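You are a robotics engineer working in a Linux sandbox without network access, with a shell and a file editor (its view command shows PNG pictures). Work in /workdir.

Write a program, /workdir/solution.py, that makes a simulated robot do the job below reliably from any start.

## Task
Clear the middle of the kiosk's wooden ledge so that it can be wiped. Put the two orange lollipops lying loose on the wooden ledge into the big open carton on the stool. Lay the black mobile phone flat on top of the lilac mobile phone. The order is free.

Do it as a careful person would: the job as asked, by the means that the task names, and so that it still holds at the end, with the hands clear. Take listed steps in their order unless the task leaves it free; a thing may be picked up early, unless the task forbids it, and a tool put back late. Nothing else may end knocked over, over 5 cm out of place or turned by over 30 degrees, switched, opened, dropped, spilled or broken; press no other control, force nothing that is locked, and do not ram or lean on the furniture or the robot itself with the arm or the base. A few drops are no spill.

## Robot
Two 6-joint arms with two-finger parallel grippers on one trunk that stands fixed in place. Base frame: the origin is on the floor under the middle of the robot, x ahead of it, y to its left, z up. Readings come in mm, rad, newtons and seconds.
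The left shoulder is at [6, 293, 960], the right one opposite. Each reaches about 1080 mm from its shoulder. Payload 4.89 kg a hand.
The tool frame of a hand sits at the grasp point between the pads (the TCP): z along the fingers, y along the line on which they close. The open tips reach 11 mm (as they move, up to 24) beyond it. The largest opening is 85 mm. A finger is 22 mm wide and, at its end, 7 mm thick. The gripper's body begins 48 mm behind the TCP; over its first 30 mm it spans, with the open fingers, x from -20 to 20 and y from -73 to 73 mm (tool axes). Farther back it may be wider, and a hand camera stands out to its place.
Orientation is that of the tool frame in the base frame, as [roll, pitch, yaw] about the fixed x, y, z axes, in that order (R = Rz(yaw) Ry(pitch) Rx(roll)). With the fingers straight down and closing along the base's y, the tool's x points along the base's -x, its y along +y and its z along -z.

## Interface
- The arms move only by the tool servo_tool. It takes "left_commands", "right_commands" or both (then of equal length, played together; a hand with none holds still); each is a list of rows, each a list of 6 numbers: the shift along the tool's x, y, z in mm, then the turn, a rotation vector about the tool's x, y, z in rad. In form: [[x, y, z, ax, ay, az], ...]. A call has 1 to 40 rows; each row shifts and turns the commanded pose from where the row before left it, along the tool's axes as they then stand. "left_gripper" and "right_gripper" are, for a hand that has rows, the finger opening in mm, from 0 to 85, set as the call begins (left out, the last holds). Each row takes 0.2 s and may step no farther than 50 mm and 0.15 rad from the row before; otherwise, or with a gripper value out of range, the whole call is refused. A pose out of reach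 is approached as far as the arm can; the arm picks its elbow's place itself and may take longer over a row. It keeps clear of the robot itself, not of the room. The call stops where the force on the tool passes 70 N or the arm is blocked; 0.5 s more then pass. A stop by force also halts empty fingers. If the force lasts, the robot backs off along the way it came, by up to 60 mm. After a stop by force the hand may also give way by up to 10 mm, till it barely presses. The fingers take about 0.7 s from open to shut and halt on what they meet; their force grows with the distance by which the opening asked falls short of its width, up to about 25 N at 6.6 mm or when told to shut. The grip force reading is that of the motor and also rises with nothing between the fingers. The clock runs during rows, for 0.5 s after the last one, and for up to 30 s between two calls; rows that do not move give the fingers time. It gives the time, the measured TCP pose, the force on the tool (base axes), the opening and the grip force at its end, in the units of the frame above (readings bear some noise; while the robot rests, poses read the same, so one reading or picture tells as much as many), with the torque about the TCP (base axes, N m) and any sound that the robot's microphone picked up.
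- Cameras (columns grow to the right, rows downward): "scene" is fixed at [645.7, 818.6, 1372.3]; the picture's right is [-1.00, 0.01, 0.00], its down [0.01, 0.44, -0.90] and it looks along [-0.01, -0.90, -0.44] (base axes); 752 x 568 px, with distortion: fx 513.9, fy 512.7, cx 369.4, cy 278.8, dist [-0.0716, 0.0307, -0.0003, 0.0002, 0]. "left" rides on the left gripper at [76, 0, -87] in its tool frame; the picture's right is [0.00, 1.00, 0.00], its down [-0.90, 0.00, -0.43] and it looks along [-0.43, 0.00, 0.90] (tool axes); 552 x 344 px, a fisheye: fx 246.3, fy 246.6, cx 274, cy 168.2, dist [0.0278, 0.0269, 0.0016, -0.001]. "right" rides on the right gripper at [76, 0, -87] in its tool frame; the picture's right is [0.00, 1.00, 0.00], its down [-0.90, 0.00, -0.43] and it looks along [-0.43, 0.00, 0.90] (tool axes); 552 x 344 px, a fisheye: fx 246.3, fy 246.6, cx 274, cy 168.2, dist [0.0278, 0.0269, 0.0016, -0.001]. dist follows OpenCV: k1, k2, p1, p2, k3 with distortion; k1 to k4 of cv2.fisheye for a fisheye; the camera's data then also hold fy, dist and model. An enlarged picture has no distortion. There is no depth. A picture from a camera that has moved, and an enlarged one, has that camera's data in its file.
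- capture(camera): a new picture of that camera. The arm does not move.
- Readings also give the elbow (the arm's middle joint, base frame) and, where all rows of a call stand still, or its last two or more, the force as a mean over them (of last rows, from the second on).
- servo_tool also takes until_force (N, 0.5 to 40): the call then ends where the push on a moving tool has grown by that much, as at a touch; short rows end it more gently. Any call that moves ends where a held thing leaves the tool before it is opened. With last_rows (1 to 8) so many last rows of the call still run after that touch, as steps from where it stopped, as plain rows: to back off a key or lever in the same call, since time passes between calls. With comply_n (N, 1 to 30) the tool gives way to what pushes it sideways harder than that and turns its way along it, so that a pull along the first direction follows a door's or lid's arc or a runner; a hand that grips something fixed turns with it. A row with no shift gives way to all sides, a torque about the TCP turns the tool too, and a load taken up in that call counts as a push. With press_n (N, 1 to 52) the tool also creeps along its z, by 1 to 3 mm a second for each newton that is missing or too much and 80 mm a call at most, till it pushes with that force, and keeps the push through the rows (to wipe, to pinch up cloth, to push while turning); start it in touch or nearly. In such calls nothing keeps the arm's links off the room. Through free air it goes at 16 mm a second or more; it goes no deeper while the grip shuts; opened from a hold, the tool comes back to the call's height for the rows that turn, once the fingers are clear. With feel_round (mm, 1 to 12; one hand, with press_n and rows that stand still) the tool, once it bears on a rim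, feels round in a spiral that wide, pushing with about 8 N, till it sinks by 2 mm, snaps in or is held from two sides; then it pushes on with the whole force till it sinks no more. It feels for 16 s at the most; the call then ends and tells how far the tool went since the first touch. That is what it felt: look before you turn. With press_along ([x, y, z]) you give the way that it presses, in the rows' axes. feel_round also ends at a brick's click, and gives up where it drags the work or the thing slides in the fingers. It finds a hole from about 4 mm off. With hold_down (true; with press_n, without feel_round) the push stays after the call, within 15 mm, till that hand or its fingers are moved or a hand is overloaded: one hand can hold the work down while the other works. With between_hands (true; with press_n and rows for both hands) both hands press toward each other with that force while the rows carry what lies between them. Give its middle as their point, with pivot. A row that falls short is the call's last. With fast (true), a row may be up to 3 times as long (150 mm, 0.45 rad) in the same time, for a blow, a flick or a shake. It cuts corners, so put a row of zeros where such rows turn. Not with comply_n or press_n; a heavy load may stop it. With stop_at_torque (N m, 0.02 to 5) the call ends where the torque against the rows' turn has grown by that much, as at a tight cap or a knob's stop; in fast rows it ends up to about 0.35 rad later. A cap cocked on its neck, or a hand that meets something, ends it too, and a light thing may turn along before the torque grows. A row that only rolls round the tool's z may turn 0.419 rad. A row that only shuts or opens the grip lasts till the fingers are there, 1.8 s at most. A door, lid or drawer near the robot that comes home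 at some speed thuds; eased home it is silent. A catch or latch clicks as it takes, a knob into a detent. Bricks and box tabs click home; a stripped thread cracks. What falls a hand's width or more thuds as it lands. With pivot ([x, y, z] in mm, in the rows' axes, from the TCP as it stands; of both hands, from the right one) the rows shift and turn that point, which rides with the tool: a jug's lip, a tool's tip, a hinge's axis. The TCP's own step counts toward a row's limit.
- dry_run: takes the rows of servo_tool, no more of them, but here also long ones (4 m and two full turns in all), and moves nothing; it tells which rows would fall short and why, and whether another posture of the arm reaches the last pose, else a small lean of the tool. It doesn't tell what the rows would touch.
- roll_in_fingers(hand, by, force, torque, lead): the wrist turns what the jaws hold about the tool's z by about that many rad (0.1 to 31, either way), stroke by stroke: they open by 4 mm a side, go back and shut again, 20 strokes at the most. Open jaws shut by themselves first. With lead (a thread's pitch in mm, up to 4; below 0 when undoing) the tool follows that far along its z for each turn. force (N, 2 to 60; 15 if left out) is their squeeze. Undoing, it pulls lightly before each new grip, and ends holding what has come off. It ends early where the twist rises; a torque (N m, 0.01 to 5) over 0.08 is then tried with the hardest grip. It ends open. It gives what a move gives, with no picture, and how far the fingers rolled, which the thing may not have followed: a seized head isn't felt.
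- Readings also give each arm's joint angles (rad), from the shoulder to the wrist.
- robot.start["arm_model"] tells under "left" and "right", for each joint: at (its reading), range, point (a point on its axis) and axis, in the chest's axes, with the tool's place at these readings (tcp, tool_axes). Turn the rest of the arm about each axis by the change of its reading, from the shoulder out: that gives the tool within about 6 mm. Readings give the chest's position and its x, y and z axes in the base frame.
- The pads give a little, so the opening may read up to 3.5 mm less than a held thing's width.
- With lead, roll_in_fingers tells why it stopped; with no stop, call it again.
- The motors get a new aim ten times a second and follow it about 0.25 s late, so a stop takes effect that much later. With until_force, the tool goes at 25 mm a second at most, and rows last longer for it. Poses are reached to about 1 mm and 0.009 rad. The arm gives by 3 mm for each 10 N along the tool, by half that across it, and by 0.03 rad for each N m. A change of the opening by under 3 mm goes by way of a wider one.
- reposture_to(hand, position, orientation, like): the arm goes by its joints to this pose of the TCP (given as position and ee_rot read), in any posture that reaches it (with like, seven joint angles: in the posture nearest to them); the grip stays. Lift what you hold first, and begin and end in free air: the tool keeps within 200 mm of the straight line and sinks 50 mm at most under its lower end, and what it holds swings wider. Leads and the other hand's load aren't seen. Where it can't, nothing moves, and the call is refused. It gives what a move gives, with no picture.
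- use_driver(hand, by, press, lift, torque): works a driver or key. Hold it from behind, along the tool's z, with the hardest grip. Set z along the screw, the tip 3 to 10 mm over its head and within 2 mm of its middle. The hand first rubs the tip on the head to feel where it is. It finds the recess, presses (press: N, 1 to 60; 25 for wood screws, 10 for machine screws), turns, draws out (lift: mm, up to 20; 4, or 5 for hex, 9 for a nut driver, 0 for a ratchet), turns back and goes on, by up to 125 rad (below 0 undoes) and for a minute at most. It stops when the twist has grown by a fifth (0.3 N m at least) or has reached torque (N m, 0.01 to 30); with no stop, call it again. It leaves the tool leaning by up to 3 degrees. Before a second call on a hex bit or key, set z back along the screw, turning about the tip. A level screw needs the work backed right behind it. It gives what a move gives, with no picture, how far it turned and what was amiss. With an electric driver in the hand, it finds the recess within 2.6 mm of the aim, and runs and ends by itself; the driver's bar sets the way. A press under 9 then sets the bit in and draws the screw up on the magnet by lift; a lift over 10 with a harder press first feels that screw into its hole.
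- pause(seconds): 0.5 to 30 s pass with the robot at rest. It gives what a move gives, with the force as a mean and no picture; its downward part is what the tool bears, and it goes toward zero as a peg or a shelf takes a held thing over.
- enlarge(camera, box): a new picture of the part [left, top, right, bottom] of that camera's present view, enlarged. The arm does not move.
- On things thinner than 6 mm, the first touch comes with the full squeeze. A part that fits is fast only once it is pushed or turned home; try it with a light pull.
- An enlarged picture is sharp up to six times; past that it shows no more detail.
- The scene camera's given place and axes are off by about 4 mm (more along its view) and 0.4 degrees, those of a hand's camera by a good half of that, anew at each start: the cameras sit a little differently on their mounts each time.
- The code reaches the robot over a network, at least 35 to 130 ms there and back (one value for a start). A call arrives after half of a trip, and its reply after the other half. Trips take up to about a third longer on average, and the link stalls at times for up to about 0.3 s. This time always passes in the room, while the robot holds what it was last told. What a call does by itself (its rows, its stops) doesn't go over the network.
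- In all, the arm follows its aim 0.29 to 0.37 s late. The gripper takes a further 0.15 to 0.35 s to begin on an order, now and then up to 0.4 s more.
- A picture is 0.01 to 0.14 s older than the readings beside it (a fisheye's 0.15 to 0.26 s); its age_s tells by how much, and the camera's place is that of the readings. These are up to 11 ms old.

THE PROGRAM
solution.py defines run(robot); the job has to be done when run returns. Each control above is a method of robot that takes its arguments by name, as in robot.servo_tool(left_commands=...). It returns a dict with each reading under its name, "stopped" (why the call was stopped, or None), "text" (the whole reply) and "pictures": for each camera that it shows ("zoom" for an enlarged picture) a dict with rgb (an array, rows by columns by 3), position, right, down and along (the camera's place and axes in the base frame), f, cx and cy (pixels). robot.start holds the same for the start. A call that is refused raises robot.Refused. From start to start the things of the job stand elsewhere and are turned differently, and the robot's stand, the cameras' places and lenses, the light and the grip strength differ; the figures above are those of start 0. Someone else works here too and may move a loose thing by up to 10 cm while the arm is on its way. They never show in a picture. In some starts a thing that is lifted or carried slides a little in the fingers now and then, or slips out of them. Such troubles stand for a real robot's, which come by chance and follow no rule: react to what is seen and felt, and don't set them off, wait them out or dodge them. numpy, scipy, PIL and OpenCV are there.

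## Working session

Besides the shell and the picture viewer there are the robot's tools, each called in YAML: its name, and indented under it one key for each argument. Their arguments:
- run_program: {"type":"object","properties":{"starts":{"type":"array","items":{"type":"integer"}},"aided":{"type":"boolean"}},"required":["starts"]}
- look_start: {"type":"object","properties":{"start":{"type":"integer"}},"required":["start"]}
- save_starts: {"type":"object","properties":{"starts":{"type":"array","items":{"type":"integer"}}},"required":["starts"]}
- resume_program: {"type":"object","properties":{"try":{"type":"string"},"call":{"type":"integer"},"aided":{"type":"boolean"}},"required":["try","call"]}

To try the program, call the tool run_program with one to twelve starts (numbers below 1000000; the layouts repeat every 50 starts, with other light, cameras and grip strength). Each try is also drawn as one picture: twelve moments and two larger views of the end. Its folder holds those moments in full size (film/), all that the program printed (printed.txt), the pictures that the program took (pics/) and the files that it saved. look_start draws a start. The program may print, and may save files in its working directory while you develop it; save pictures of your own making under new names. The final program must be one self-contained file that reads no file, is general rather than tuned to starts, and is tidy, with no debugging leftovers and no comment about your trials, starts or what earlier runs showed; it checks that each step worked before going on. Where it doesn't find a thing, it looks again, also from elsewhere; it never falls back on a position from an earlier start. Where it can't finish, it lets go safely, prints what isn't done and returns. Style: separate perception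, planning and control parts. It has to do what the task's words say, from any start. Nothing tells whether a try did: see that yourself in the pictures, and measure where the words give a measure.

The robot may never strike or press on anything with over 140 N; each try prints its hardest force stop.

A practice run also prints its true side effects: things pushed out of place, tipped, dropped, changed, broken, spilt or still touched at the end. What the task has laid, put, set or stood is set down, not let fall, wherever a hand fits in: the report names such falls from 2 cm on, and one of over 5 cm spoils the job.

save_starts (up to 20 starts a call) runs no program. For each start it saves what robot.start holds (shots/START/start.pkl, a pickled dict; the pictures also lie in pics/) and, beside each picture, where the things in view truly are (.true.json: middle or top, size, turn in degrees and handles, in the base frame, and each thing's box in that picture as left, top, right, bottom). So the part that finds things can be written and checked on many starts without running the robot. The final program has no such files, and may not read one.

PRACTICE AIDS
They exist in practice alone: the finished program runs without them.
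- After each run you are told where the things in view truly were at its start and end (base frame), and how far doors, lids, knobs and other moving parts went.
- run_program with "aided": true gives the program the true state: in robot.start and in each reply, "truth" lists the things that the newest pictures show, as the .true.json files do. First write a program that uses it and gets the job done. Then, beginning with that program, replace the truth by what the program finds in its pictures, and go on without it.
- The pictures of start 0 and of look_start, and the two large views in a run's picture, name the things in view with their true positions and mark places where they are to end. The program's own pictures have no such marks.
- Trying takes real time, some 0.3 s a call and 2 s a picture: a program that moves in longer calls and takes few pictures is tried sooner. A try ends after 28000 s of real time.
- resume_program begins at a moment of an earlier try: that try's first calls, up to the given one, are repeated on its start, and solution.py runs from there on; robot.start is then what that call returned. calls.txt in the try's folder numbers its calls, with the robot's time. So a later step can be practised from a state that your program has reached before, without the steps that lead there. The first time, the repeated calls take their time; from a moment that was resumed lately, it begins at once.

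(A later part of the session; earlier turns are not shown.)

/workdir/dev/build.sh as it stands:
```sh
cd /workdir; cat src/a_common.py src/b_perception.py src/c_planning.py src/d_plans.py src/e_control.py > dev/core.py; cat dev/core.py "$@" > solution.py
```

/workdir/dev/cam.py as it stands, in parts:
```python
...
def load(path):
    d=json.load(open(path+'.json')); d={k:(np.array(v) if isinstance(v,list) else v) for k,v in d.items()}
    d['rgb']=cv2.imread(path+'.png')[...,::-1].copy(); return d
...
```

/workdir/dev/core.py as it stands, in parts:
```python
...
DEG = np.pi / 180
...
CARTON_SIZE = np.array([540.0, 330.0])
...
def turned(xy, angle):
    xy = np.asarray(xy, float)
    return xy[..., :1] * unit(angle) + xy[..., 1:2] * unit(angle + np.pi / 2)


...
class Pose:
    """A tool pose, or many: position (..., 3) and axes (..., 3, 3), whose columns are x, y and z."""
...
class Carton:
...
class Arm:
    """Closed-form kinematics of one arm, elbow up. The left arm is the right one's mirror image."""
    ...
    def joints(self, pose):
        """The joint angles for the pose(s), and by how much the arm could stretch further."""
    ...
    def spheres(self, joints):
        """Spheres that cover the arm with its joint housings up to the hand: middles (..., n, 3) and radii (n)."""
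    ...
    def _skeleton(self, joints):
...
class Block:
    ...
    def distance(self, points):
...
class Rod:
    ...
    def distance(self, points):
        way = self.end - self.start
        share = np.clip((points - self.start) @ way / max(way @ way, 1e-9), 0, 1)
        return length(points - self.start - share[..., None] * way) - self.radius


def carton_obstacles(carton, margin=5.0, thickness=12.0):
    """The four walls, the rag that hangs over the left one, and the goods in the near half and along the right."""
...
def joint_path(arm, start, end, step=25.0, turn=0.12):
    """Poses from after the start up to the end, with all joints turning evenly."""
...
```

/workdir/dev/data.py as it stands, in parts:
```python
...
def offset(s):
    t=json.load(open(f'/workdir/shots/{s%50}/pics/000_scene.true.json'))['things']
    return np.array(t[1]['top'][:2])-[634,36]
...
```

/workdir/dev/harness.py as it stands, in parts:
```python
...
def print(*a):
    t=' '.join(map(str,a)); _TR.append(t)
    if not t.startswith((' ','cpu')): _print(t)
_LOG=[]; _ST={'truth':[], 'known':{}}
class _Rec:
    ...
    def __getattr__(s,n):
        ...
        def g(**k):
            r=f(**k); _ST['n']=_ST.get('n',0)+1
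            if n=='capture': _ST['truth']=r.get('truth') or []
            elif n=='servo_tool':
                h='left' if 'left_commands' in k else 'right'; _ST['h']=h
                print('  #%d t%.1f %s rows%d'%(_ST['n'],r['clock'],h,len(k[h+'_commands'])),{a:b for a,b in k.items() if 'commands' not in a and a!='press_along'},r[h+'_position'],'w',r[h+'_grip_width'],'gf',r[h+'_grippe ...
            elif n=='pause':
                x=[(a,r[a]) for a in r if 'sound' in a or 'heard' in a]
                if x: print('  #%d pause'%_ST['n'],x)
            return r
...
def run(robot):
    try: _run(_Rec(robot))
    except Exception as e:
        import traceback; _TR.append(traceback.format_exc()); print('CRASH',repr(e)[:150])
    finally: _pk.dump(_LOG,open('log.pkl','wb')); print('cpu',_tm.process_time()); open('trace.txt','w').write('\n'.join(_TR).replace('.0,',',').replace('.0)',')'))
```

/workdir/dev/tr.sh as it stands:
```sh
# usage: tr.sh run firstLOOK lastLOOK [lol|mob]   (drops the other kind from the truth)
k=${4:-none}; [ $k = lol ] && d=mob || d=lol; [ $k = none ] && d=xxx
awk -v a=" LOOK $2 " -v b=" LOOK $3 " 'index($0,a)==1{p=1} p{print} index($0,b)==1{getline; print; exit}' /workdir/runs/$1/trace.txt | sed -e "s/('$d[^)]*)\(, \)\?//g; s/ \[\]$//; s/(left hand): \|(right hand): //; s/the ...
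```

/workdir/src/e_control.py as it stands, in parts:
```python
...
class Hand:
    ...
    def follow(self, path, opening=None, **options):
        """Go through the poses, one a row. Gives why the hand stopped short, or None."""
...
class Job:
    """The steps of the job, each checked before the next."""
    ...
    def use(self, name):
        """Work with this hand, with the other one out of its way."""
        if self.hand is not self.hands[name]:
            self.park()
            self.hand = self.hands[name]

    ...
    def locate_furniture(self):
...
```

```bash
cd /workdir && sh dev/tr.sh 028_start159 14 24 mob; echo ======; sh dev/tr.sh 028_start164 14 24 mob
```

```text
 LOOK 14 survey_ledge<phone_step [(mob, 1022, 30, 934, 88, 0), (mob, 989, -127, 934, -139, 0)]
    find_lollipops
    find_lilac_phone (990,-126,-49.2,930)
    find_black_phone (1023,31,-1.3,930)
  #74 t170.0 right rows23 {} [1016.6, 25, 1011.9] w 85.4 gf 0.1 F [0.1, 0.1, 0.2] 
  #75 t171.6 right rows1 {right_gripper: 45.0} [1016.7, 24.9, 1011.9] w 45.0 gf 0.0 F [0.7, 0.2, -1.1] 
 LOOK 15 come_down<slide_phone<phone_step [(mob, 1022, 30, 934, 88, 0), (mob, 989, -127, 934, -139, 0)]
    shows_phone True
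  #78 t174.3 right rows4 {} [1014.9, 24.8, 969.3] w 45.0 gf 0.0 F [0.4, -0.5, 0.9] 
  #79 t176.3 right rows5 {until_force: 4.0} [1015.1, 24.7, 960.9] w 45.0 gf 0.0 F [1.2, 0, 0.7] row 5 TOUCH
 LOOK 16 come_down<slide_phone<phone_step [(mob, 1022, 30, 934, 88, 0), (mob, 989, -127, 934, -139, 0)]
    shows_phone True
  #82 t180.2 right rows10 {press_n: 14.0} [998.1, 12.2, 960.5] w 45.5 gf 0.5 F [3.7, 3.4, 15.4] 
  #83 t181.8 right rows4 {} [998.4, 12.2, 966.0] w 45.3 gf 0.0 F [0, -0.1, 0.3] 
  #84 t183.4 right rows4 {} [998.4, 12.1, 995.8] w 45.3 gf 0.0 F [0.5, 1.1, 0.4] 
  #85 t188.6 right rows22 {} [920.8, -107.3, 1069.6] w 45.3 gf 0.0 F [-0.6, -1.1, 0.3] 
  #86 t190.2 right rows1 {right_gripper: 85.0} [920.8, -107.3, 1069.5] w 85.2 gf 0.0 F [0.2, -0.3, -0.7] 
 LOOK 17 survey_ledge<phone_step [(mob, 1005, 18, 934, 94, 0), (mob, 989, -127, 934, -139, 0)]
    find_lollipops
    find_lilac_phone (990,-126,-49.2,930)
    find_black_phone (1005,20,4.1,930)
  #89 t194.7 right rows7 {} [994.7, 17.2, 995.1] w 85.2 gf 0.1 F [0.5, 0, 0.4] 
 LOOK 18 come_down<take<carry_phone [(mob, 1005, 18, 934, 94, 0), (mob, 989, -127, 934, -139, 0)]
    shows_phone True
  #92 t197.3 right rows3 {} [997.2, 19, 968.0] w 85.2 gf 0.1 F [0.2, -0.5, -0.2] 
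  #93 t200.6 right rows11 {until_force: 4.0} [996.7, 20.7, 951.2] w 85.2 gf 0.1 F [0.5, -0.3, -0.3] row 11 the force on the tool changed by as mu
Setback: a finger came down on something
  #94 t202.2 right rows4 {} [996.7, 20.8, 979.5] w 85.2 gf 0.0 F [0.5, -0.3, 1.4] 
  #95 t204.4 right rows7 {} [923.6, -107.7, 1064.6] w 85.2 gf 0.0 F [-0.7, -0.1, -0.2] 
 LOOK 19 survey_ledge<phone_step [(mob, 1005, 18, 934, 94, 0), (mob, 989, -127, 934, -139, 0)]
    find_lollipops
    find_lilac_phone (990,-126,-49.2,930)
    find_black_phone (1006,20,4,930)
  #98 t208.8 right rows7 {} [994.4, 17.8, 995.9] w 85.2 gf 0.0 F [0.7, -0.2, -0.9] 
 LOOK 20 come_down<take<carry_phone [(mob, 1005, 18, 934, 94, 0), (mob, 989, -127, 934, -139, 0)]
    shows_phone True
  #101 t211.4 right rows3 {} [997.9, 18.6, 965.8] w 85.2 gf 0.1 F [0.5, -0.7, 0.2] 
  #102 t213.7 right rows10 {until_force: 4.0} [998, 19.3, 956.2] w 85.2 gf 0.1 F [-0.4, 0.1, 0.4] row 9 the arm was blocked (upper arm on somet
Setback: a finger came down on something
  #103 t215.3 right rows4 {} [998.2, 19.7, 990.2] w 85.2 gf 0.0 F [0.3, 0.2, -0.6] row 4 the arm was blocked (upper arm on somet
Setback: the right hand was stopped in row 4 the arm was blocked (upper arm on something outside); the commanded pose is now the measured one
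  #104 t217.6 right rows7 {} [920.8, -109.5, 1069.5] w 85.2 gf 0.1 F [0.1, 0.8, 0.7] 
 LOOK 21 survey_ledge<phone_step [(mob, 1005, 18, 934, 94, 0), (mob, 989, -127, 934, -139, 0)]
    find_lollipops
    find_lilac_phone (990,-126,-49.2,930)
    find_black_phone (1005,20,4.1,930)
  #107 t222.0 right rows7 {} [995.3, 18.4, 994.3] w 85.2 gf 0.0 F [-0.3, 0.3, -0.4] 
 LOOK 22 come_down<take<carry_phone [(mob, 1005, 18, 934, 94, 0), (mob, 989, -127, 934, -139, 0)]
    shows_phone True
  #110 t224.6 right rows3 {} [997.6, 19.6, 967.8] w 85.2 gf 0.2 F [-0.1, 0.2, -0.5] 
  #111 t226.9 right rows11 {until_force: 4.0} [997.9, 19.5, 955.7] w 85.2 gf 0.0 F [-0.3, -0.3, -0.1] row 9 the arm was blocked (upper arm on somet
Setback: a finger came down on something
  #112 t228.5 right rows4 {} [997.1, 19.3, 989.2] w 85.2 gf 0.2 F [-0.3, 0.5, -1.0] 
  #113 t230.7 right rows7 {} [921.7, -105.9, 1064.7] w 85.2 gf 0.1 F [-0.8, 0.6, 0.4] 
 LOOK 23 survey_ledge<phone_step [(mob, 1005, 18, 934, 94, 0), (mob, 989, -127, 934, -139, 0)]
    find_lollipops
    find_lilac_phone (990,-126,-49.2,930)
    find_black_phone (1005,20,4,930)
  #116 t235.2 right rows7 {} [995.3, 16.6, 995.7] w 85.2 gf 0.1 F [0.5, 0.1, 0.4] 
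 LOOK 24 come_down<take<carry_phone [(mob, 1005, 18, 934, 94, 0), (mob, 989, -127, 934, -139, 0)]
    shows_phone True
======
 LOOK 14 survey_ledge<phone_step [(mob, 1028, 59, 934, 90, 0), (mob, 987, -171, 934, -93, 0)]
    find_lollipops
    find_lilac_phone (989,-171,-2.6,930)
    find_black_phone (1030,61,0.5,930)
  #74 t173.1 right rows21 {} [491, -393.1, 1261.4] w 85.2 gf 0.1 F [0.3, 0.6, 0.1] 
  #75 t181.9 left rows40 {} [1013.5, 82.3, 1026.6] w 85.1 gf 0.0 F [-0.7, 0.2, -0.1] 
  #76 t183.1 left rows2 {} [1016.3, 74.7, 1012.2] w 85.1 gf 0.1 F [-0.1, 0.7, 0.2] 
  #77 t184.7 left rows1 {left_gripper: 45.0} [1016.2, 73.8, 1012.1] w 45.3 gf 0.1 F [0.6, -0.3, -0.5] 
 LOOK 15 come_down<slide_phone<phone_step [(mob, 1028, 59, 934, 90, 0), (mob, 987, -171, 934, -93, 0)]
    shows_phone True
  #80 t187.6 left rows4 {} [1017.6, 73.9, 969.3] w 45.3 gf 0.1 F [0.4, 0.2, 0.2] 
  #81 t189.5 left rows5 {until_force: 4.0} [1016.5, 74.3, 962.4] w 45.3 gf 0.0 F [-0.7, -0.1, 0.7] row 5 TOUCH
 LOOK 16 come_down<slide_phone<phone_step [(mob, 1028, 59, 934, 90, 0), (mob, 987, -171, 934, -93, 0)]
    shows_phone True
  #84 t197.7 left rows30 {press_n: 14.0} [982.9, -42.3, 962.0] w 46.4 gf 2.7 F [-0.6, 3.8, 13.5] 
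  #85 t198.7 left rows4 {} [982.5, -43, 962.3] w 45.3 gf 0.1 F [-0.4, 0.5, 2.0] row 3 the held thing left the tool; the comman
  #86 t200.1 left rows3 {} [983.3, -42, 976.5] w 45.3 gf 0.1 F [-0.6, -0.4, -0.1] 
  #87 t201.7 left rows4 {} [983.5, -42.1, 1006.4] w 45.3 gf 0.1 F [0.3, 0.2, -0.2] 
  #88 t207.7 left rows26 {} [488.9, 390.4, 1260.0] w 45.3 gf 0.0 F [-0.5, -0.7, 0.1] 
  #89 t212.7 right rows21 {} [923.2, -109.1, 1067.1] w 85.2 gf 0.0 F [0.9, 0.4, 0.6] 
 LOOK 17 survey_ledge<phone_step [(mob, 995, -58, 934, 89, 0), (mob, 987, -171, 934, -93, 0)]
    find_lollipops
    find_lilac_phone (989,-170,-2.6,930)
    find_black_phone (997,-56,-1,930)
  #92 t216.9 right rows5 {} [985.7, -59.5, 996.5] w 85.2 gf 0.0 F [-0.3, -1, 0.1] 
 LOOK 18 come_down<take<carry_phone [(mob, 1010, -6, 934, 89, 0), (mob, 987, -171, 934, -93, 0)]
    shows_phone False
Setback: the thing is no longer where it was seen
  #95 t220.0 right rows5 {} [920.6, -111.2, 1071.9] w 85.2 gf 0.1 F [-0.3, -0.1, -0.6] 
 LOOK 19 survey_ledge<phone_step [(mob, 1010, -6, 934, 89, 0), (mob, 987, -171, 934, -93, 0)]
    find_lollipops
    find_lilac_phone (989,-171,-2.7,930)
    find_black_phone (1012,-4,-0.8,930)
  #98 t224.6 right rows7 {} [1001.4, -5.5, 993.2] w 85.2 gf 0.1 F [0, -0.2, 0.4] 
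 LOOK 20 come_down<take<carry_phone [(mob, 1010, -6, 934, 89, 0), (mob, 987, -171, 934, -93, 0)]
    shows_phone True
  #101 t227.4 right rows3 {} [1004.8, -4.4, 976.8] w 85.2 gf 0.1 F [1.1, 0.6, 0.6] row 3 the arm was blocked (upper arm on somet
Setback: the right hand was stopped in row 3 the arm was blocked (upper arm on something outside); the commanded pose is now the measured one
  #102 t229.1 right rows4 {} [999.1, -6.7, 1006.7] w 85.2 gf 0.0 F [0.1, 0.1, -0.6] 
  #103 t231.2 right rows7 {} [920.5, -108, 1069.5] w 85.2 gf 0.0 F [-0.3, 0.6, 0.8] 
 LOOK 21 survey_ledge<phone_step [(mob, 1010, -6, 934, 89, 0), (mob, 987, -171, 934, -93, 0)]
    find_lollipops
    find_lilac_phone (989,-171,-2.6,930)
    find_black_phone (1012,-4,-1,930)
  #106 t235.7 right rows7 {} [999.2, -5.7, 994.8] w 85.2 gf 0.1 F [1.1, -0.6, -0.1] 
 LOOK 22 come_down<take<carry_phone [(mob, 1010, -6, 934, 89, 0), (mob, 987, -171, 934, -93, 0)]
    shows_phone True
  #109 t238.7 right rows3 {} [1005.2, -4.8, 973.2] w 85.2 gf 0.1 F [1.3, 0.5, -0.5] row 3 the arm was blocked (upper arm on somet
Setback: the right hand was stopped in row 3 the arm was blocked (upper arm on something outside); the commanded pose is now the measured one
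  #110 t240.2 right rows4 {} [1002.1, -6.7, 1003.8] w 85.2 gf 0.1 F [0.3, 0.5, 0.9] 
  #111 t242.4 right rows7 {} [923.1, -108.5, 1069.6] w 85.2 gf 0.0 F [-0.1, -0.4, 0.5] 
 LOOK 23 survey_ledge<phone_step [(mob, 1010, -6, 934, 89, 0), (mob, 987, -171, 934, -93, 0)]
    find_lollipops
    find_lilac_phone (989,-170,-2.6,930)
    find_black_phone (1012,-4,-1,930)
  #114 t247.0 right rows7 {} [998.7, -6.4, 994.5] w 85.2 gf 0.1 F [-0.4, 0.2, 0.1] 
 LOOK 24 come_down<take<carry_phone [(mob, 1010, -6, 934, 89, 0), (mob, 987, -171, 934, -93, 0)]
    shows_phone True
```

```bash
cd /workdir && sh dev/build.sh dev/harness.py && cat > dev/t20.py <<'EOF'
import sys; sys.path.insert(0,'/workdir/dev')
from core import *
import pickle, data
st=pickle.load(open('/workdir/shots/9/start.pkl','rb'))
arm=Arm('right',st)
print(vars(arm))
np.set_printoptions(precision=1,suppress=True,linewidth=150)
for run,i,ps in (('028_start159',20,[(998,19.3,956.2),(996.7,20.7,951.2),(997.9,18.6,965.8),(998.2,19.7,990.2)]),('028_start164',20,[(1004.8,-4.4,976.8),(1005.2,-4.8,973.2),(1001.4,-5.5,993.2)])):
    L=pickle.load(open(f'/workdir/runs/{run}/log.pkl','rb'))
    e=L[i]
    cart=[r for l in L[:i] for n,a,r in l['found'] if r and isinstance(r,tuple) and r[0]=='Carton'][-1]
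    c=Carton(**cart[1]); print(c)
    print('axes',e['axes'])
    for p in ps:
        pose=Pose(np.array(p),e['axes'])
        j,sl=arm.joints(pose)
        m,r=arm.spheres(j)
        out=[]
        for k,o in enumerate(carton_obstacles(c,0.0)[:5]):
            d=o.distance(m)-r; b=d.argmin(); out.append((k,round(d[b],1),b,m[b],r[b]))
        print(p,j/DEG,sl,'elbow',arm._skeleton(j)[0])
        for o in sorted(out,key=lambda o:o[1])[:2]: print('    ',o)
    print('corners',c.centre+turned(CARTON_SIZE/2*np.array([(1,1),(-1,1),(-1,-1),(1,-1)]),c.yaw))
print(st['arm_model']['right'])
EOF
python3 dev/t20.py; grep -n "elbow\|joint" runs/028_start159/calls.txt | head -3; ls runs/028_start159 runs/028_start159/film
```

```text
{'name': 'right', 'mirror': array([1., 1., 1.]), 'base': array([  60. , -419.9,  959.9]), 'upper_arm': np.float64(425.06209789893916), 'forearm': np.float64(391.99401785857066), 'side_offset': np.float64(133.97958), 'wrist_offset': np.float64(99.98559000000002), 'hand_length': np.float64(242.10568274110727), 'roll_limit': 3.028150061220085}
Carton(centre=array([597. ,  71.2]), yaw=np.float64(0.17309841997003803))
axes [[ 0.7  0.1  0.7]
 [ 0.1 -1.   0. ]
 [ 0.7  0.  -0.7]]
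(998, 19.3, 956.2) [  20.3   74.4   16.1  131.2  101.3 -168. ] 8.04322776563788 elbow [ 444.  -278.  1074.3]
     (0, np.float64(5.9), np.int64(84), array([ 347.5, -121.7, 1028.8]), np.float64(32.0))
     (2, np.float64(7.3), np.int64(74), array([ 360.7, -157.4, 1028.8]), np.float64(32.0))
(996.7, 20.7, 951.2) [  20.4   74.2   17.2  132.1  101.3 -167.9] 9.189058583946803 elbow [ 443.4 -277.3 1075.6]
     (0, np.float64(7.3), np.int64(84), array([ 346.7, -121.2, 1030. ]), np.float64(32.0))
     (2, np.float64(8.2), np.int64(74), array([ 359.9, -156.8, 1030. ]), np.float64(32.0))
(997.9, 18.6, 965.8) [  20.2   74.2   15.1  130.1  101.2 -168.1] 7.091599359947509 elbow [ 443.7 -278.4 1075.7]
     (0, np.float64(7.2), np.int64(84), array([ 347.5, -122. , 1030.1]), np.float64(32.0))
     (2, np.float64(8.6), np.int64(74), array([ 360.6, -157.7, 1030.1]), np.float64(32.0))
(998.2, 19.7, 990.2) [  20.3   75.6    8.6  125.   101.3 -168. ] 2.3189571386083117 elbow [ 446.1 -277.  1065.6]
     (0, np.float64(-2.1), np.int64(84), array([ 348.7, -121.1, 1020.9]), np.float64(32.0))
     (2, np.float64(-0.3), np.int64(74), array([ 361.9, -156.8, 1020.9]), np.float64(32.0))
corners [[ 834.6  280.3]
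 [ 302.6  187.3]
 [ 359.5 -137.8]
 [ 891.4  -44.8]]
Carton(centre=array([597.6,  71.1]), yaw=np.float64(0.16848510993132534))
axes [[ 0.7 -0.   0.7]
 [-0.  -1.  -0. ]
 [ 0.7 -0.  -0.7]]
(1004.8, -4.4, 976.8) [  19.4   74.2   13.4  127.8  103.3 -164.6] 5.585988446129363 elbow [ 445.8 -284.2 1075.8]
     (0, np.float64(6.5), np.int64(84), array([ 351.9, -126.4, 1030.2]), np.float64(32.0))
     (2, np.float64(6.9), np.int64(84), array([ 351.9, -126.4, 1030.2]), np.float64(32.0))
(1005.2, -4.8, 973.2) [  19.3   74.2   13.9  128.3  103.2 -164.6] 5.994812755374028 elbow [ 445.9 -284.4 1075.6]
     (0, np.float64(6.4), np.int64(84), array([ 352.1, -126.6, 1030. ]), np.float64(32.0))
     (2, np.float64(6.7), np.int64(84), array([ 352.1, -126.6, 1030. ]), np.float64(32.0))
(1001.4, -5.5, 993.2) [  19.4   72.6   14.2  127.   103.3 -164.6] 6.251642622722102 elbow [ 442.7 -285.3 1086.8]
     (0, np.float64(16.8), np.int64(84), array([ 350. , -127. , 1040.3]), np.float64(32.0))
     (2, np.float64(17.1), np.int64(84), array([ 350. , -127. , 1040.3]), np.float64(32.0))
corners [[ 836.1  279. ]
 [ 303.8  188.5]
 [ 359.1 -136.9]
 [ 891.5  -46.3]]
{'at': [0.42446, -0.17837, 0.0, 1.40534, 1.22697, 1.5708, 0.42446], 'range': [[-2.96706, 2.96706], [-1.65806, 1.95477], [0.0, 0.0], [0.03491, 2.86234], [-1.15192, 4.76475], [-2.96706, 2.96706], [-3.05433, 3.05433]], 'point': [[60.0, -420.0, 0.0], [3.2, -294.2, 0.0], [3.2, -294.2, 0.0], [-11.6, -444.7, 418.3], [324.7, -292.7, 550.4], [272.4, -177.0, 550.4], [363.5, -135.8, 450.4]], 'axis': [[0.0, 0.0, 1.0], [-0.4118, 0.9113, 0.0], [0.0, 0.0, 0.0], [-0.4118, 0.9113, 0.0], [0.4118, -0.9113, 0.0], [-0.9113, -0.4118, 0.0], [-0.0001, 0.0, -1.0]], 'slides': [False, False, False, False, False, False, False], 'tcp': [363.5, -135.8, 308.3], 'tool_axes':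 [[-1.0, 0.0, 0.0001], [0.0, 1.0, 0.0], [-0.0001, 0.0, -1.0]]}
runs/028_start159:
calls.txt
film
film.png
log.pkl
pics
printed.txt
solution.py
trace.txt

runs/028_start159/film:
00_0s.png
01_20s.png
02_47s.png
03_78s.png
04_99s.png
05_130s.png
06_155s.png
07_182s.png
08_218s.png
09_259s.png
10_308s.png
11_353s.png
```

```bash
cd /workdir && python3 - <<'EOF'
s=open('dev/harness.py').read()
s=s.replace("""                h='left' if 'left_commands' in k else 'right'; _ST['h']=h
""","""                h='left' if 'left_commands' in k else 'right'; _ST['h']=h
                _MV.append(dict(n=_ST['n'],h=h,stopped=r['stopped'],**{a:r[h+'_'+a] for a in ('position','ee_rot','joint angles','elbow')}))
""").replace("_LOG=[];","_LOG=[]; _MV=[];").replace("finally: _pk.dump(_LOG","finally: _pk.dump((_MV,robot.start['arm_model'],robot.start['chest position']),open('moves.pkl','wb')); _pk.dump(_LOG")
open('dev/harness.py','w').write(s)
EOF
sh dev/build.sh dev/harness.py; python3 - <<'EOF'
import sys; sys.path.insert(0,'/workdir/dev')
from core import *
import pickle
for s in range(0,30,3):
    st=pickle.load(open(f'/workdir/shots/{s}/start.pkl','rb'))
    for n in ('left','right'):
        a=Arm(n,st); print(s,n,np.round([*a.base,a.upper_arm,a.forearm,a.side_offset,a.wrist_offset,a.hand_length],1), np.round(np.array(st[n+'_position'])-st['chest position']-st['arm_model'][n]['tcp'],1))
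EOF
```

```text
0 left [  60.  -420.   960.1  425.   392.1  134.   100.1  242.1] [-0.1  0.1 -0.1]
0 right [  60.  -420.   960.1  425.   392.   133.9  100.   242.1] [ 0.   0.2 -0.2]
3 left [  60.  -419.9  960.2  425.   391.9  134.   100.   242. ] [ 0.  -0.1 -0.1]
3 right [  60.  -420.1  960.2  425.   392.   134.   100.   242.1] [-0.1 -0.1 -0.2]
6 left [  59.9 -420.1  960.   425.   392.   134.   100.1  242. ] [ 0.  -0.1  0.2]
6 right [  59.9 -419.9  960.   425.   392.   134.   100.   242.1] [ 0.2  0.2 -0. ]
9 left [  60.  -420.1  959.9  425.   392.   134.   100.   242. ] [ 0.1 -0.3  0.1]
9 right [  60.  -419.9  959.9  425.1  392.   134.   100.   242.1] [-0.1 -0.2  0.1]
12 left [  60.  -420.1  960.   425.   392.   134.   100.   242. ] [ 0.1 -0.3  0. ]
12 right [  60.  -419.9  960.   425.   392.   134.   100.1  242.1] [-0.1 -0.1 -0.1]
15 left [  60.  -419.9  959.8  425.   392.1  134.   100.   242.1] [0.1 0.1 0.2]
15 right [  60.  -420.1  959.8  425.   392.   134.   100.   242.1] [0.  0.2 0.2]
18 left [  60.  -419.9  960.1  425.   392.   134.   100.   242. ] [ 0.1  0.1 -0.1]
18 right [  60.  -420.1  960.1  425.   392.   134.   100.   242. ] [ 0.   0.1 -0. ]
21 left [  60.1 -420.   959.9  425.   392.   134.   100.   242.1] [-0.2  0.   0. ]
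21 right [  60.1 -420.   959.9  425.   392.1  134.   100.1  242. ] [-0.3  0.   0.1]
24 left [  60.1 -420.   960.   425.   392.   134.   100.1  242. ] [ 0.   0.1 -0.1]
24 right [  60.1 -420.   960.   425.   392.1  134.   100.1  242.1] [-0.4 -0.1  0.1]
27 left [  60.  -419.9  959.8  425.   392.   134.   100.   242. ] [0.2 0.  0.3]
27 right [  60.  -420.1  959.8  425.   392.   134.   100.   242.1] [-0.2  0.1  0.2]
```

run_program:
  starts: [159,164]
  aided: true

```text
start 159: the program ran to its end; ended at 290 s after 155 calls; force stops 0; side effects: none; picture: runs/029_start159/film.png
truly, at the start (base frame, mm): lollipop middle [984.0, 191.0, 939.0], turned -15.0 degrees; big carton top [684.0, 86.0, 684.0], turned -80.0 degrees; lollipop middle [965.0, 148.0, 939.0], turned -30.0 degrees; mobile phone middle [1022.0, 30.0, 934.0], turned 88.0 degrees; mobile phone middle [989.0, -127.0, 934.0], turned -139.0 degrees; beige rag middle [752.0, 279.0, 923.0], its own corners [[676.0, 315.0, 807.0], [665.0, 233.0, 904.0], [824.0, 249.0, 879.0], [839.0, 300.0, 844.0]], 24% lying open
truly, at the end (base frame, mm): lollipop middle [685.0, 88.0, 694.0], turned 110.0 degrees; mobile phone middle [991.0, -126.0, 943.0], turned 50.0 degrees; mobile phone middle [989.0, -127.0, 934.0], turned -139.0 degrees; beige rag middle [751.0, 281.0, 922.0], its own corners [[673.0, 318.0, 805.0], [662.0, 231.0, 906.0], [822.0, 254.0, 880.0], [839.0, 304.0, 841.0]], 25% lying open
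truly, parts that move: brass door key turns from -35 (shut) to 100 (open) degrees: -0 at the start, -0 to -0 on the way, -0 at the end; steel door key turns from -35 (shut) to 100 (open) degrees: 0 at the start, 0 to 0 on the way, 0 at the end
Setback: a finger came down on something
Setback: the right hand was stopped in row 3 (right hand): the arm was blocked (upper arm on something outside); the commanded pose is now the measured one
Setback: a finger came down on something
Setback: the right hand was stopped in row 3 (right hand): the arm was blocked (upper arm on something outside); the commanded pose is now the measured one
Setback: a finger came down on something
Done: the middle of the ledge is clear.

start 164: the program ran to its end; ended at 249 s after 114 calls; force stops 0; side effects: none; picture: runs/029_start164/film.png
truly, at the start (base frame, mm): lollipop middle [984.0, 191.0, 939.0], turned -15.0 degrees; big carton top [684.0, 86.0, 684.0], turned -80.0 degrees; lollipop middle [965.0, 147.0, 939.0], turned -30.0 degrees; mobile phone middle [1028.0, 59.0, 934.0], turned 90.0 degrees; mobile phone middle [987.0, -171.0, 934.0], turned -93.0 degrees
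truly, at the end (base frame, mm): mobile phone middle [988.0, -171.0, 943.0], turned 87.0 degrees; mobile phone middle [987.0, -171.0, 934.0], turned -93.0 degrees; beige rag middle [752.0, 279.0, 923.0], its own corners [[676.0, 315.0, 807.0], [665.0, 233.0, 904.0], [824.0, 249.0, 879.0], [839.0, 299.0, 844.0]], 24% lying open
truly, parts that move: brass door key turns from -35 (shut) to 100 (open) degrees: -0 at the start, -0 to -0 on the way, -0 at the end; steel door key turns from -35 (shut) to 100 (open) degrees: 0 at the start, 0 to 0 on the way, 0 at the end
Done: the middle of the ledge is clear.
```

```bash
cd /workdir && cat > dev/t21.py <<'EOF'
import sys,glob; sys.path.insert(0,'/workdir/dev')
from core import *
import pickle, data,re
np.set_printoptions(precision=1,suppress=True,linewidth=170)
thr=float(sys.argv[1])
for pat in sys.argv[2:]:
  for f in sorted(glob.glob(f'/workdir/runs/{pat}/moves.pkl')):
    MV,am,ch=pickle.load(open(f,'rb')); st={'arm_model':am,'chest position':ch}
    s=int(re.search(r'start(\d+)',f)[1])
    c=Carton(np.array([547,20.])+data.offset(s),9.8*DEG)
    print(f)
    for m in MV:
        arm=Arm(m['h'],st)
        pose=Pose(np.array(m['position']),Rotation.from_euler('xyz',m['ee_rot']).as_matrix())
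        j,sl=arm.joints(pose); t=np.array(m['joint angles'])[[0,1,3,4,5,6]]
        def room(j):
            mm,r=arm.spheres(j); d=np.array([o.distance(mm)-r for o in carton_obstacles(c,0.0)[:5]])[:,57:87]; return round(d.min(),1),np.unravel_index(d.argmin(),d.shape)
        a,b=room(j),room(t)
        if min(a[0],b[0])<thr or 'arm on' in (m['stopped'] or ''): print(m['n'],m['h'][0],pose.position,'slack %.1f'%sl,'j',j[:3]/DEG,'dj',(t-j)[:3]/DEG,'room ik',a[0],'read',b[0],*b[1],(m['stopped'] or '')[30:75])
EOF
python3 dev/t21.py 22 '029_*'
```

```text
/workdir/runs/029_start159/moves.pkl
74 r [1015.6   25.5 1011.5] slack 12.5 j [13.  71.4 20. ] dj [ 0.1 -0.  -0.1] room ik 21.4 read 21.4 2 26 
75 r [1015.6   25.4 1011.6] slack 12.5 j [13.  71.4 20.1] dj [ 0.1 -0.  -0.1] room ik 21.5 read 21.4 2 26 
78 r [1014.5   25.5  969.6] slack 18.9 j [13.1 72.1 24.7] dj [ 0.1  0.1 -0. ] room ik 17.3 read 16.8 2 26 
79 r [1014.6   24.8  960.8] slack 20.3 j [13.  72.4 25.6] dj [0. 0. 0.] room ik 15.9 read 15.8 2 26  the force on the tool changed by as much as 
89 r [996.1  16.7 994.4] slack 5.6 j [20.1 73.  13.4] dj [ 0.   0.2 -0.3] room ik 14.7 read 13.5 0 27 
92 r [997.3  19.5 965.8] slack 8.8 j [20.1 73.4 16.9] dj [-0.   0.4 -0.8] room ik 12.2 read 9.7 0 27 
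93 r [998.   18.  955.2] slack 10.4 j [20.2 73.6 18.3] dj [ 0.1  0.5 -0.9] room ik 11.2 read 7.9 0 27 : the arm was blocked (upper arm on something
94 r [997.8  18.1 989.8] slack 5.7 j [20.2 73.5 13.5] dj [ 0.1  0.4 -0.8] room ik 11.8 read 9.0 0 27 
98 r [994.5  17.7 995.1] slack 4.9 j [20.2 73.2 12.6] dj [ 0.   0.4 -0.7] room ik 13.5 read 10.9 0 27 
101 r [997.5  18.9 980.5] slack 6.5 j [20.2 73.6 14.5] dj [ 0.   0.2 -0.4] room ik 11.2 read 9.8 0 27  the arm was blocked (upper arm on something 
106 r [995.1  15.9 997.3] slack 5.6 j [20.  72.7 13.4] dj [ 0.1  0.2 -0.3] room ik 16.7 read 15.7 0 27 
109 r [996.7  19.5 964.4] slack 9.2 j [20.2 73.4 17.2] dj [ 0.1  0.2 -0.3] room ik 12.7 read 11.7 0 27 
110 r [997.7  20.6 965.8] slack 8.9 j [20.3 73.6 16.9] dj [ 0.   0.1 -0. ] room ik 11.4 read 11.0 0 27  the arm was blocked (upper arm on something 
115 r [994.9  17.7 994.6] slack 5.9 j [20.2 72.8 13.8] dj [ 0.1  0.1 -0.2] room ik 16.3 read 15.8 0 27 
118 r [998.4  18.8 973.9] slack 7.6 j [20.1 73.5 15.7] dj [ 0.   0.3 -0.5] room ik 11.4 read 9.7 0 27  the arm was blocked (upper arm on something 
119 r [ 996.2   17.7 1003. ] slack 5.0 j [20.1 72.9 12.7] dj [ 0.   0.1 -0.3] room ik 15.6 read 15.0 0 27 
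123 r [994.9  18.5 996.9] slack 4.5 j [20.2 73.4 12. ] dj [-0.   0.2 -0.5] room ik 12.1 read 10.5 0 27 
126 r [997.7  20.8 970.6] slack 7.9 j [20.2 73.6 15.9] dj [ 0.   0.5 -0.7] room ik 10.8 read 7.9 0 27 
127 r [997.8  21.3 973.2] slack 7.8 j [20.2 73.6 15.9] dj [-0.   0.4 -0.6] room ik 11.4 read 9.0 0 27  the arm was blocked (upper arm on something 
128 r [ 995.7   20.5 1002.6] slack 4.6 j [20.2 73.2 12.1] dj [-0.   0.2 -0.3] room ik 13.5 read 12.4 0 27 
132 r [995.6  18.7 994.8] slack 4.6 j [20.2 73.6 12.2] dj [ 0.  -0.   0.2] room ik 11.3 read 11.7 0 27 
135 r [996.6  19.4 965.3] slack 8.5 j [20.2 73.5 16.5] dj [ 0.   0.1 -0.3] room ik 11.4 read 10.5 0 27 
136 r [996.9  19.2 947.4] slack 11.4 j [20.2 73.6 19.2] dj [ 0.   0.4 -0.6] room ik 11.0 read 8.3 0 27 
139 r [997.2  20.4 950. ] slack 11.0 j [20.1 73.6 18.8] dj [-0.   0.4 -0.8] room ik 10.9 read 8.1 0 27 
140 r [997.4  21.5 953.1] slack 10.4 j [20.1 73.7 18.3] dj [-0.   0.3 -0.4] room ik 10.6 read 8.9 0 27  the arm was blocked (upper arm on something 
142 r [997.   21.9 978.9] slack 7.0 j [20.2 73.5 15. ] dj [ 0.   0.3 -0.7] room ik 11.9 read 9.8 0 27 
143 r [ 985.2 -120.5  971.4] slack 5.9 j [18.1 72.7 13.8] dj [-0.   0.1 -0.3] room ik 15.2 read 14.3 2 26 
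146 r [ 984.3 -120.5  961.5] slack 9.7 j [18.2 71.7 17.7] dj [ 0. -0.  0.] room ik 21.5 read 21.7 2 26  the force on the tool changed by as much as 
148 r [ 984.5 -120.5  961.7] slack 9.3 j [18.2 71.9 17.3] dj [0.1 0.1 0. ] room ik 20.5 read 20.3 2 26 
149 r [ 984.1 -120.8  962.3] slack 9.7 j [18.2 71.6 17.7] dj [ 0.1  0.  -0.1] room ik 21.8 read 21.7 2 26 
/workdir/runs/029_start164/moves.pkl
76 l [1017.2   73.4 1012.9] slack 19.6 j [ 7.2 65.4 25.1] dj [ 0.  -0.  -0.1] room ik 18.8 read 18.9 3 22 
77 l [1017.2   73.4 1012.6] slack 19.6 j [ 7.2 65.4 25.2] dj [ 0.  -0.  -0.1] room ik 18.8 read 18.9 3 22 
80 l [1017.    74.3  970. ] slack 28.2 j [ 7.1 66.  30.2] dj [-0.   0.1 -0. ] room ik 16.3 read 15.7 3 22 
81 l [1016.4   73.6  962.4] slack 29.7 j [ 7.1 66.2 31. ] dj [0.1 0.  0.1] room ik 15.5 read 15.4 3 22 the force on the tool changed by as much as w
84 l [983.8 -41.5 962. ] slack 20.7 j [15.  69.1 25.9] dj [-0.   0.2 -0.1] room ik 10.7 read 9.9 3 13 
85 l [983.8 -41.5 967.4] slack 18.9 j [15.  69.2 24.7] dj [-0. -0.  0.] room ik 10.3 read 10.4 3 13 
86 l [983.5 -40.5 997.1] slack 14.4 j [15.  68.6 21.6] dj [-0.1  0.2 -0.3] room ik 13.2 read 12.4 3 13 
94 r [993.4 -54.6 963.2] slack 6.8 j [15.6 71.2 14.8] dj [ 0.   0.1 -0.3] room ik 20.7 read 20.1 2 26 
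101 r [993.5 -54.  971.3] slack 4.6 j [15.7 71.9 12.2] dj [-0.  0. -0.] room ik 16.5 read 16.3 2 26 
```

```bash
cd /workdir && ls runs/029_start159/film; python3 -c "
from PIL import Image
a=Image.open('runs/028_start159/film/08_218s.png'); print(a.size)
"; grep -n "^ *9[0-4]\b" runs/029_start159/calls.txt | cut -c1-200
```

```text
00_0s.png
01_20s.png
02_35s.png
03_68s.png
04_91s.png
05_105s.png
06_131s.png
07_155s.png
08_184s.png
09_220s.png
10_247s.png
11_290s.png
(640, 400)
90:90 195.9 s pause
91:91 196.0 s capture
92:92 197.4 s servo_tool
93:93 199.9 s servo_tool
94:94 201.8 s servo_tool
```

View /workdir/runs/028_start159/film/09_259s.png

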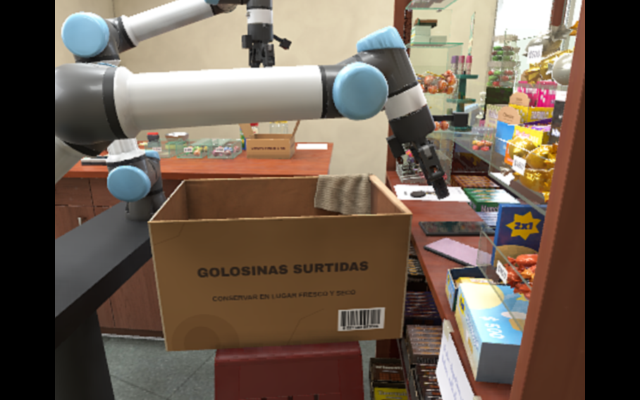

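```bash
cd /workdir && cat > dev/probe.py <<'EOF'

def _run(robot):
    job=Job(robot); job.locate_furniture(); c=job.scene.carton; print('carton',c)
    for name,pans in (('right',[8,11,14,17,20,23,26]),('left',[-2,2,6,10,14,18])):
        job.use(name); h=job.hand; arm=h.arm
        def room(j):
            mm,r=arm.spheres(j); d=np.array([o.distance(mm)-r for o in carton_obstacles(c,0.0)[:5]])
            u=d[:,57:87]; d2=d.copy(); d2[:,57:87]=999
            return round(u.min(),1),tuple(map(int,np.unravel_index(u.argmin(),u.shape))),round(d2.min(),1)
        def J(pan,sh): 
            el=max(12.,86-sh); return np.array([pan,sh,el,sh+el+80,90,-160.])*DEG
        for pan in pans:
            shs=np.arange(55,82,0.1); rs=np.array([room(J(pan,s))[0] for s in shs])
            if rs.min()>0: print(name,pan,'never'); continue
            s0=shs[np.argmax(rs<19)]
            h.follow(joint_path(arm,h.aim,arm.pose(J(pan,s0-8))))
            h.follow(joint_path(arm,h.aim,arm.pose(J(pan,s0))))
            for s in np.arange(s0,s0+5,0.35):
                st=h.follow(joint_path(arm,h.aim,arm.pose(J(pan,s)),3.0))
                m=_MV[-1]; t=np.array(m['joint angles'])[[0,1,3,4,5,6]]
                a=room(J(pan,s)); b=room(arm.joints(h.pose)[0]); d=room(t)
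                _TR.append(f'P {name} {pan} want {a} ik {b[0]} read {d[0]} {st}')
                if st or d[0]-a[0]>5:
                    print(name,pan,'sh %.1f'%(t[1]/DEG),'want',a,'ik',b[0],'read',d[0],(st or '')[30:85]); break
            h.follow(joint_path(arm,h.aim,arm.pose(J(pan,s0-8))))
            h.follow(joint_path(arm,h.aim,arm.pose(J(pan,s0-8))))
EOF
sh dev/build.sh dev/harness.py dev/probe.py
```

```text
(no output)
```

run_program:
  starts: [159,150,155]
  aided: true

```text
start 159: the program ran to its end; ended at 172 s after 100 calls; force stops 30, the hardest at 132 N; side effects: none; picture: runs/030_start159/film.png
truly, at the start (base frame, mm): lollipop middle [984.0, 191.0, 939.0], turned -15.0 degrees; big carton top [684.0, 86.0, 684.0], turned -80.0 degrees; lollipop middle [965.0, 148.0, 939.0], turned -30.0 degrees; mobile phone middle [1022.0, 30.0, 934.0], turned 88.0 degrees; mobile phone middle [989.0, -127.0, 934.0], turned -139.0 degrees; beige rag middle [752.0, 279.0, 923.0], its own corners [[676.0, 315.0, 807.0], [665.0, 233.0, 904.0], [824.0, 249.0, 879.0], [839.0, 300.0, 844.0]], 24% lying open
truly, at the end (base frame, mm): lollipop middle [984.0, 191.0, 939.0], turned -15.0 degrees; big carton top [685.0, 87.0, 684.0], turned -80.0 degrees; lollipop middle [965.0, 148.0, 939.0], turned -30.0 degrees; mobile phone middle [1022.0, 30.0, 934.0], turned 88.0 degrees; mobile phone middle [989.0, -127.0, 934.0], turned -139.0 degrees; lollipop middle [973.0, 468.0, 1255.0], turned 138.0 degrees; lollipop middle [987.0, 463.0, 1251.0], turned 3.0 degrees; lollipop middle [1006.0, 464.0, 1224.0], turned 25.0 degrees; lollipop middle [985.0, 463.0, 1239.0], turned 152.0 degrees; lollipop middle [1014.0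, 468.0, 1253.0], turned 142.0 degrees; lollipop middle [1036.0, 440.0, 1266.0], turned -171.0 degrees; lollipop middle [989.0, 479.0, 1266.0], turned -159.0 degrees; lollipop middle [981.0, 471.0, 1238.0], turned -35.0 degrees; lollipop middle [1016.0, 468.0, 1249.0], turned -161.0 degrees; lollipop middle [1033.0, 466.0, 1227.0], turned 161.0 degrees; lollipop middle [1036.0, 481.0, 1270.0], turned -163.0 degrees
truly, parts that move: brass door key turns from -35 (shut) to 100 (open) degrees: -0 at the start, -0 to -0 on the way, -0 at the end; steel door key turns from -35 (shut) to 100 (open) degrees: 0 at the start, 0 to 0 on the way, 0 at the end
carton Carton(centre=array([596.87710139,  71.60997166]), yaw=np.float64(0.17229842876364182))
right 8 never
right 11 never
right 14 sh 74.6 want (np.float64(-4.7), (2, 26), np.float64(27.0)) ik 4.7 read 3.2  the arm was blocked (upper arm on something outside); 
right 17 sh 74.4 want (np.float64(3.7), (2, 26), np.float64(45.9)) ik 6.9 read 3.3  the arm was blocked (upper arm on something outside); 
right 20 sh 73.8 want (np.float64(5.0), (0, 27), np.float64(48.9)) ik 11.5 read 9.6  the arm was blocked (upper arm on something outside); 
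right 23 sh 73.7 want (np.float64(4.9), (2, 17), np.float64(61.8)) ik 11.5 read 11.5  the arm was blocked (upper arm on something outside); 
right 26 sh 73.7 want (np.float64(8.1), (2, 7), np.float64(50.7)) ik 14.5 read 15.1  the arm was blocked (upper arm on something outside); 
left -2 sh 38.1 want (np.float64(18.9), (3, 23), np.float64(35.3)) ik 114.8 read 114.5  the force on the tool passed its limit at 74 N (the re
left 2 sh 38.5 want (np.float64(18.7), (3, 21), np.float64(70.0)) ik 113.4 read 113.2  the force on the tool passed its limit at 78 N (the re
left 6 sh 38.0 want (np.float64(18.8), (3, 22), np.float64(84.0)) ik 114.8 read 114.9  the force on the tool passed its limit at 77 N (the re
left 10 sh 37.6 want (np.float64(18.9), (3, 22), np.float64(81.3)) ik 116.3 read 116.2  the force on the tool passed its limit at 76 N (the re
left 14 sh 37.4 want (np.float64(18.6), (0, 23), np.float64(68.7)) ik 116.7 read 116.7  the force on the tool passed its limit at 75 N (the re
left 18 sh 37.5 want (np.float64(18.6), (3, 13), np.float64(67.4)) ik 116.6 read 116.6  the force on the tool passed its limit at 76 N (the re

start 150: the program ran to its end; ended at 214 s after 162 calls; force stops 20, the hardest at 114 N; side effects: none; picture: runs/030_start150/film.png
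truly, at the start (base frame, mm): lollipop middle [934.0, 141.0, 939.0], turned -15.0 degrees; big carton top [634.0, 36.0, 684.0], turned -80.0 degrees; lollipop middle [915.0, 98.0, 939.0], turned -30.0 degrees; mobile phone middle [949.0, -109.0, 934.0], turned 110.0 degrees; mobile phone middle [945.0, -245.0, 934.0], turned -90.0 degrees; beige rag middle [702.0, 229.0, 923.0], its own corners [[626.0, 265.0, 807.0], [615.0, 183.0, 904.0], [774.0, 199.0, 879.0], [789.0, 250.0, 844.0]], 24% lying open; big carton middle [542.0, 44.0, 836.0], turned -80.0 degrees
truly, at the end (base frame, mm): lollipop middle [934.0, 141.0, 939.0], turned -15.0 degrees; big carton top [634.0, 36.0, 684.0], turned -80.0 degrees; lollipop middle [915.0, 98.0, 939.0], turned -30.0 degrees; mobile phone middle [949.0, -109.0, 934.0], turned 110.0 degrees; mobile phone middle [945.0, -245.0, 934.0], turned -90.0 degrees; lollipop middle [923.0, 418.0, 1255.0], turned 138.0 degrees; lollipop middle [937.0, 413.0, 1251.0], turned 3.0 degrees; lollipop middle [956.0, 414.0, 1224.0], turned 25.0 degrees; lollipop middle [935.0, 413.0, 1239.0], turned 152.0 degrees; lollipop middle [964.0, 418.0, 1253.0], turned 142.0 degrees; lollipop middle [977.0, 427.0, 1238.0], turned -8.0 degrees; lollipop middle [986.0, 390.0, 1266.0], turned -171.0 degrees; lollipop middle [939.0, 429.0, 1266.0], turned -159.0 degrees; lollipop middle [966.0, 418.0, 1249.0], turned -161.0 degrees; lollipop middle [931.0, 421.0, 1238.0], turned -35.0 degrees; lollipop middle [941.0, 436.0, 1224.0], turned -171.0 degrees
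truly, parts that move: brass door key turns from -35 (shut) to 100 (open) degrees: -0 at the start, -0 to -0 on the way, -0 at the end; steel door key turns from -35 (shut) to 100 (open) degrees: 0 at the start, 0 to 0 on the way, 0 at the end
carton Carton(centre=array([546.41139162,  20.84163994]), yaw=np.float64(0.17162439986400962))
left -2 never
left 2 never
left 6 sh 31.3 want (np.float64(18.8), (3, 26), np.float64(36.9)) ik 141.7 read 141.3  the force on the tool passed its limit at 77 N (the re
left 10 sh 30.5 want (np.float64(18.6), (3, 24), np.float64(55.8)) ik 143.2 read 143.0  the force on the tool passed its limit at 78 N (the re
left 14 sh 30.5 want (np.float64(18.8), (3, 22), np.float64(66.1)) ik 143.4 read 143.2  the force on the tool passed its limit at 77 N (the re
left 18 sh 30.2 want (np.float64(18.9), (3, 22), np.float64(72.3)) ik 144.3 read 144.2  the force on the tool passed its limit at 77 N (the re

start 155: the program ran to its end; ended at 194 s after 162 calls; force stops 20, the hardest at 107 N; side effects: none; picture: runs/030_start155/film.png
truly, at the start (base frame, mm): lollipop middle [884.0, 141.0, 939.0], turned -15.0 degrees; big carton top [584.0, 36.0, 684.0], turned -80.0 degrees; lollipop middle [865.0, 97.0, 939.0], turned -30.0 degrees; mobile phone middle [918.0, -103.0, 934.0], turned 175.0 degrees; mobile phone middle [895.0, -245.0, 934.0], turned -90.0 degrees; beige rag middle [652.0, 229.0, 923.0], its own corners [[576.0, 265.0, 807.0], [565.0, 183.0, 904.0], [724.0, 199.0, 879.0], [739.0, 249.0, 844.0]], 24% lying open; lollipop middle [887.0, 413.0, 1251.0], turned 3.0 degrees; lollipop middle [879.0, 402.0, 1145.0], turned 16.0 degrees; lollipop middle [881.0, 420.0, 1238.0], turned -35.0 degrees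; lollipop middle [885.0, 435.0, 1124.0], turned 22.0 degrees; lollipop middle [873.0, 418.0, 1255.0], turned 138.0 degrees; lollipop middle [879.0, 501.0, 1114.0], turned 48.0 degrees; lollipop middle [889.0, 498.0, 1237.0], turned 0.0 degrees; lollipop middle [881.0, 405.0, 1118.0], turned -153.0 degrees; lollipop middle [882.0, 531.0, 1263.0], turned 18.0 degrees; lollipop middle [905.0, 481.0, 1134.0], turned -17.0 degrees
truly, at the end (base frame, mm): lollipop middle [884.0, 141.0, 939.0], turned -15.0 degrees; big carton top [584.0, 36.0, 684.0], turned -80.0 degrees; lollipop middle [865.0, 97.0, 939.0], turned -30.0 degrees; mobile phone middle [918.0, -103.0, 934.0], turned 175.0 degrees; mobile phone middle [895.0, -245.0, 934.0], turned -90.0 degrees; lollipop middle [873.0, 418.0, 1255.0], turned 138.0 degrees; lollipop middle [887.0, 413.0, 1251.0], turned 3.0 degrees; lollipop middle [889.0, 429.0, 1266.0], turned -159.0 degrees; lollipop middle [881.0, 420.0, 1238.0], turned -35.0 degrees; lollipop middle [924.0, 518.0, 1259.0], turned 31.0 degrees; lollipop middle [882.0, 531.0, 1263.0], turned 18.0 degrees; lollipop middle [922.0, 514.0, 1255.0], turned -26.0 degrees; lollipop middle [886.0, 499.0, 1228.0], turned -143.0 degrees; lollipop middle [879.0, 402.0, 1145.0], turned 16.0 degrees; lollipop middle [891.0, 500.0, 1224.0], turned -53.0 degrees; lollipop middle [881.0, 405.0, 1118.0], turned -153.0 degrees
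truly, parts that move: brass door key turns from -35 (shut) to 100 (open) degrees: -0 at the start, -0 to -0 on the way, -0 at the end; steel door key turns from -35 (shut) to 100 (open) degrees: 0 at the start, 0 to 0 on the way, 0 at the end
carton Carton(centre=array([498.2144183 ,  21.81016699]), yaw=np.float64(0.17213625723038098))
left -2 never
left 2 never
left 6 sh 23.0 want (np.float64(18.7), (3, 24), np.float64(73.4)) ik 152.3 read 152.3  the force on the tool passed its limit at 75 N (the re
left 10 sh 22.7 want (np.float64(18.9), (3, 22), np.float64(71.1)) ik 152.3 read 152.3 the force on the tool passed its limit at 78 N (the rea
left 14 sh 22.8 want (np.float64(18.7), (3, 21), np.float64(77.2)) ik 151.9 read 151.8 the force on the tool passed its limit at 76 N (the rea
left 18 sh 22.5 want (np.float64(18.9), (3, 20), np.float64(83.3)) ik 152.8 read 152.6 the force on the tool passed its limit at 74 N (the rea
```

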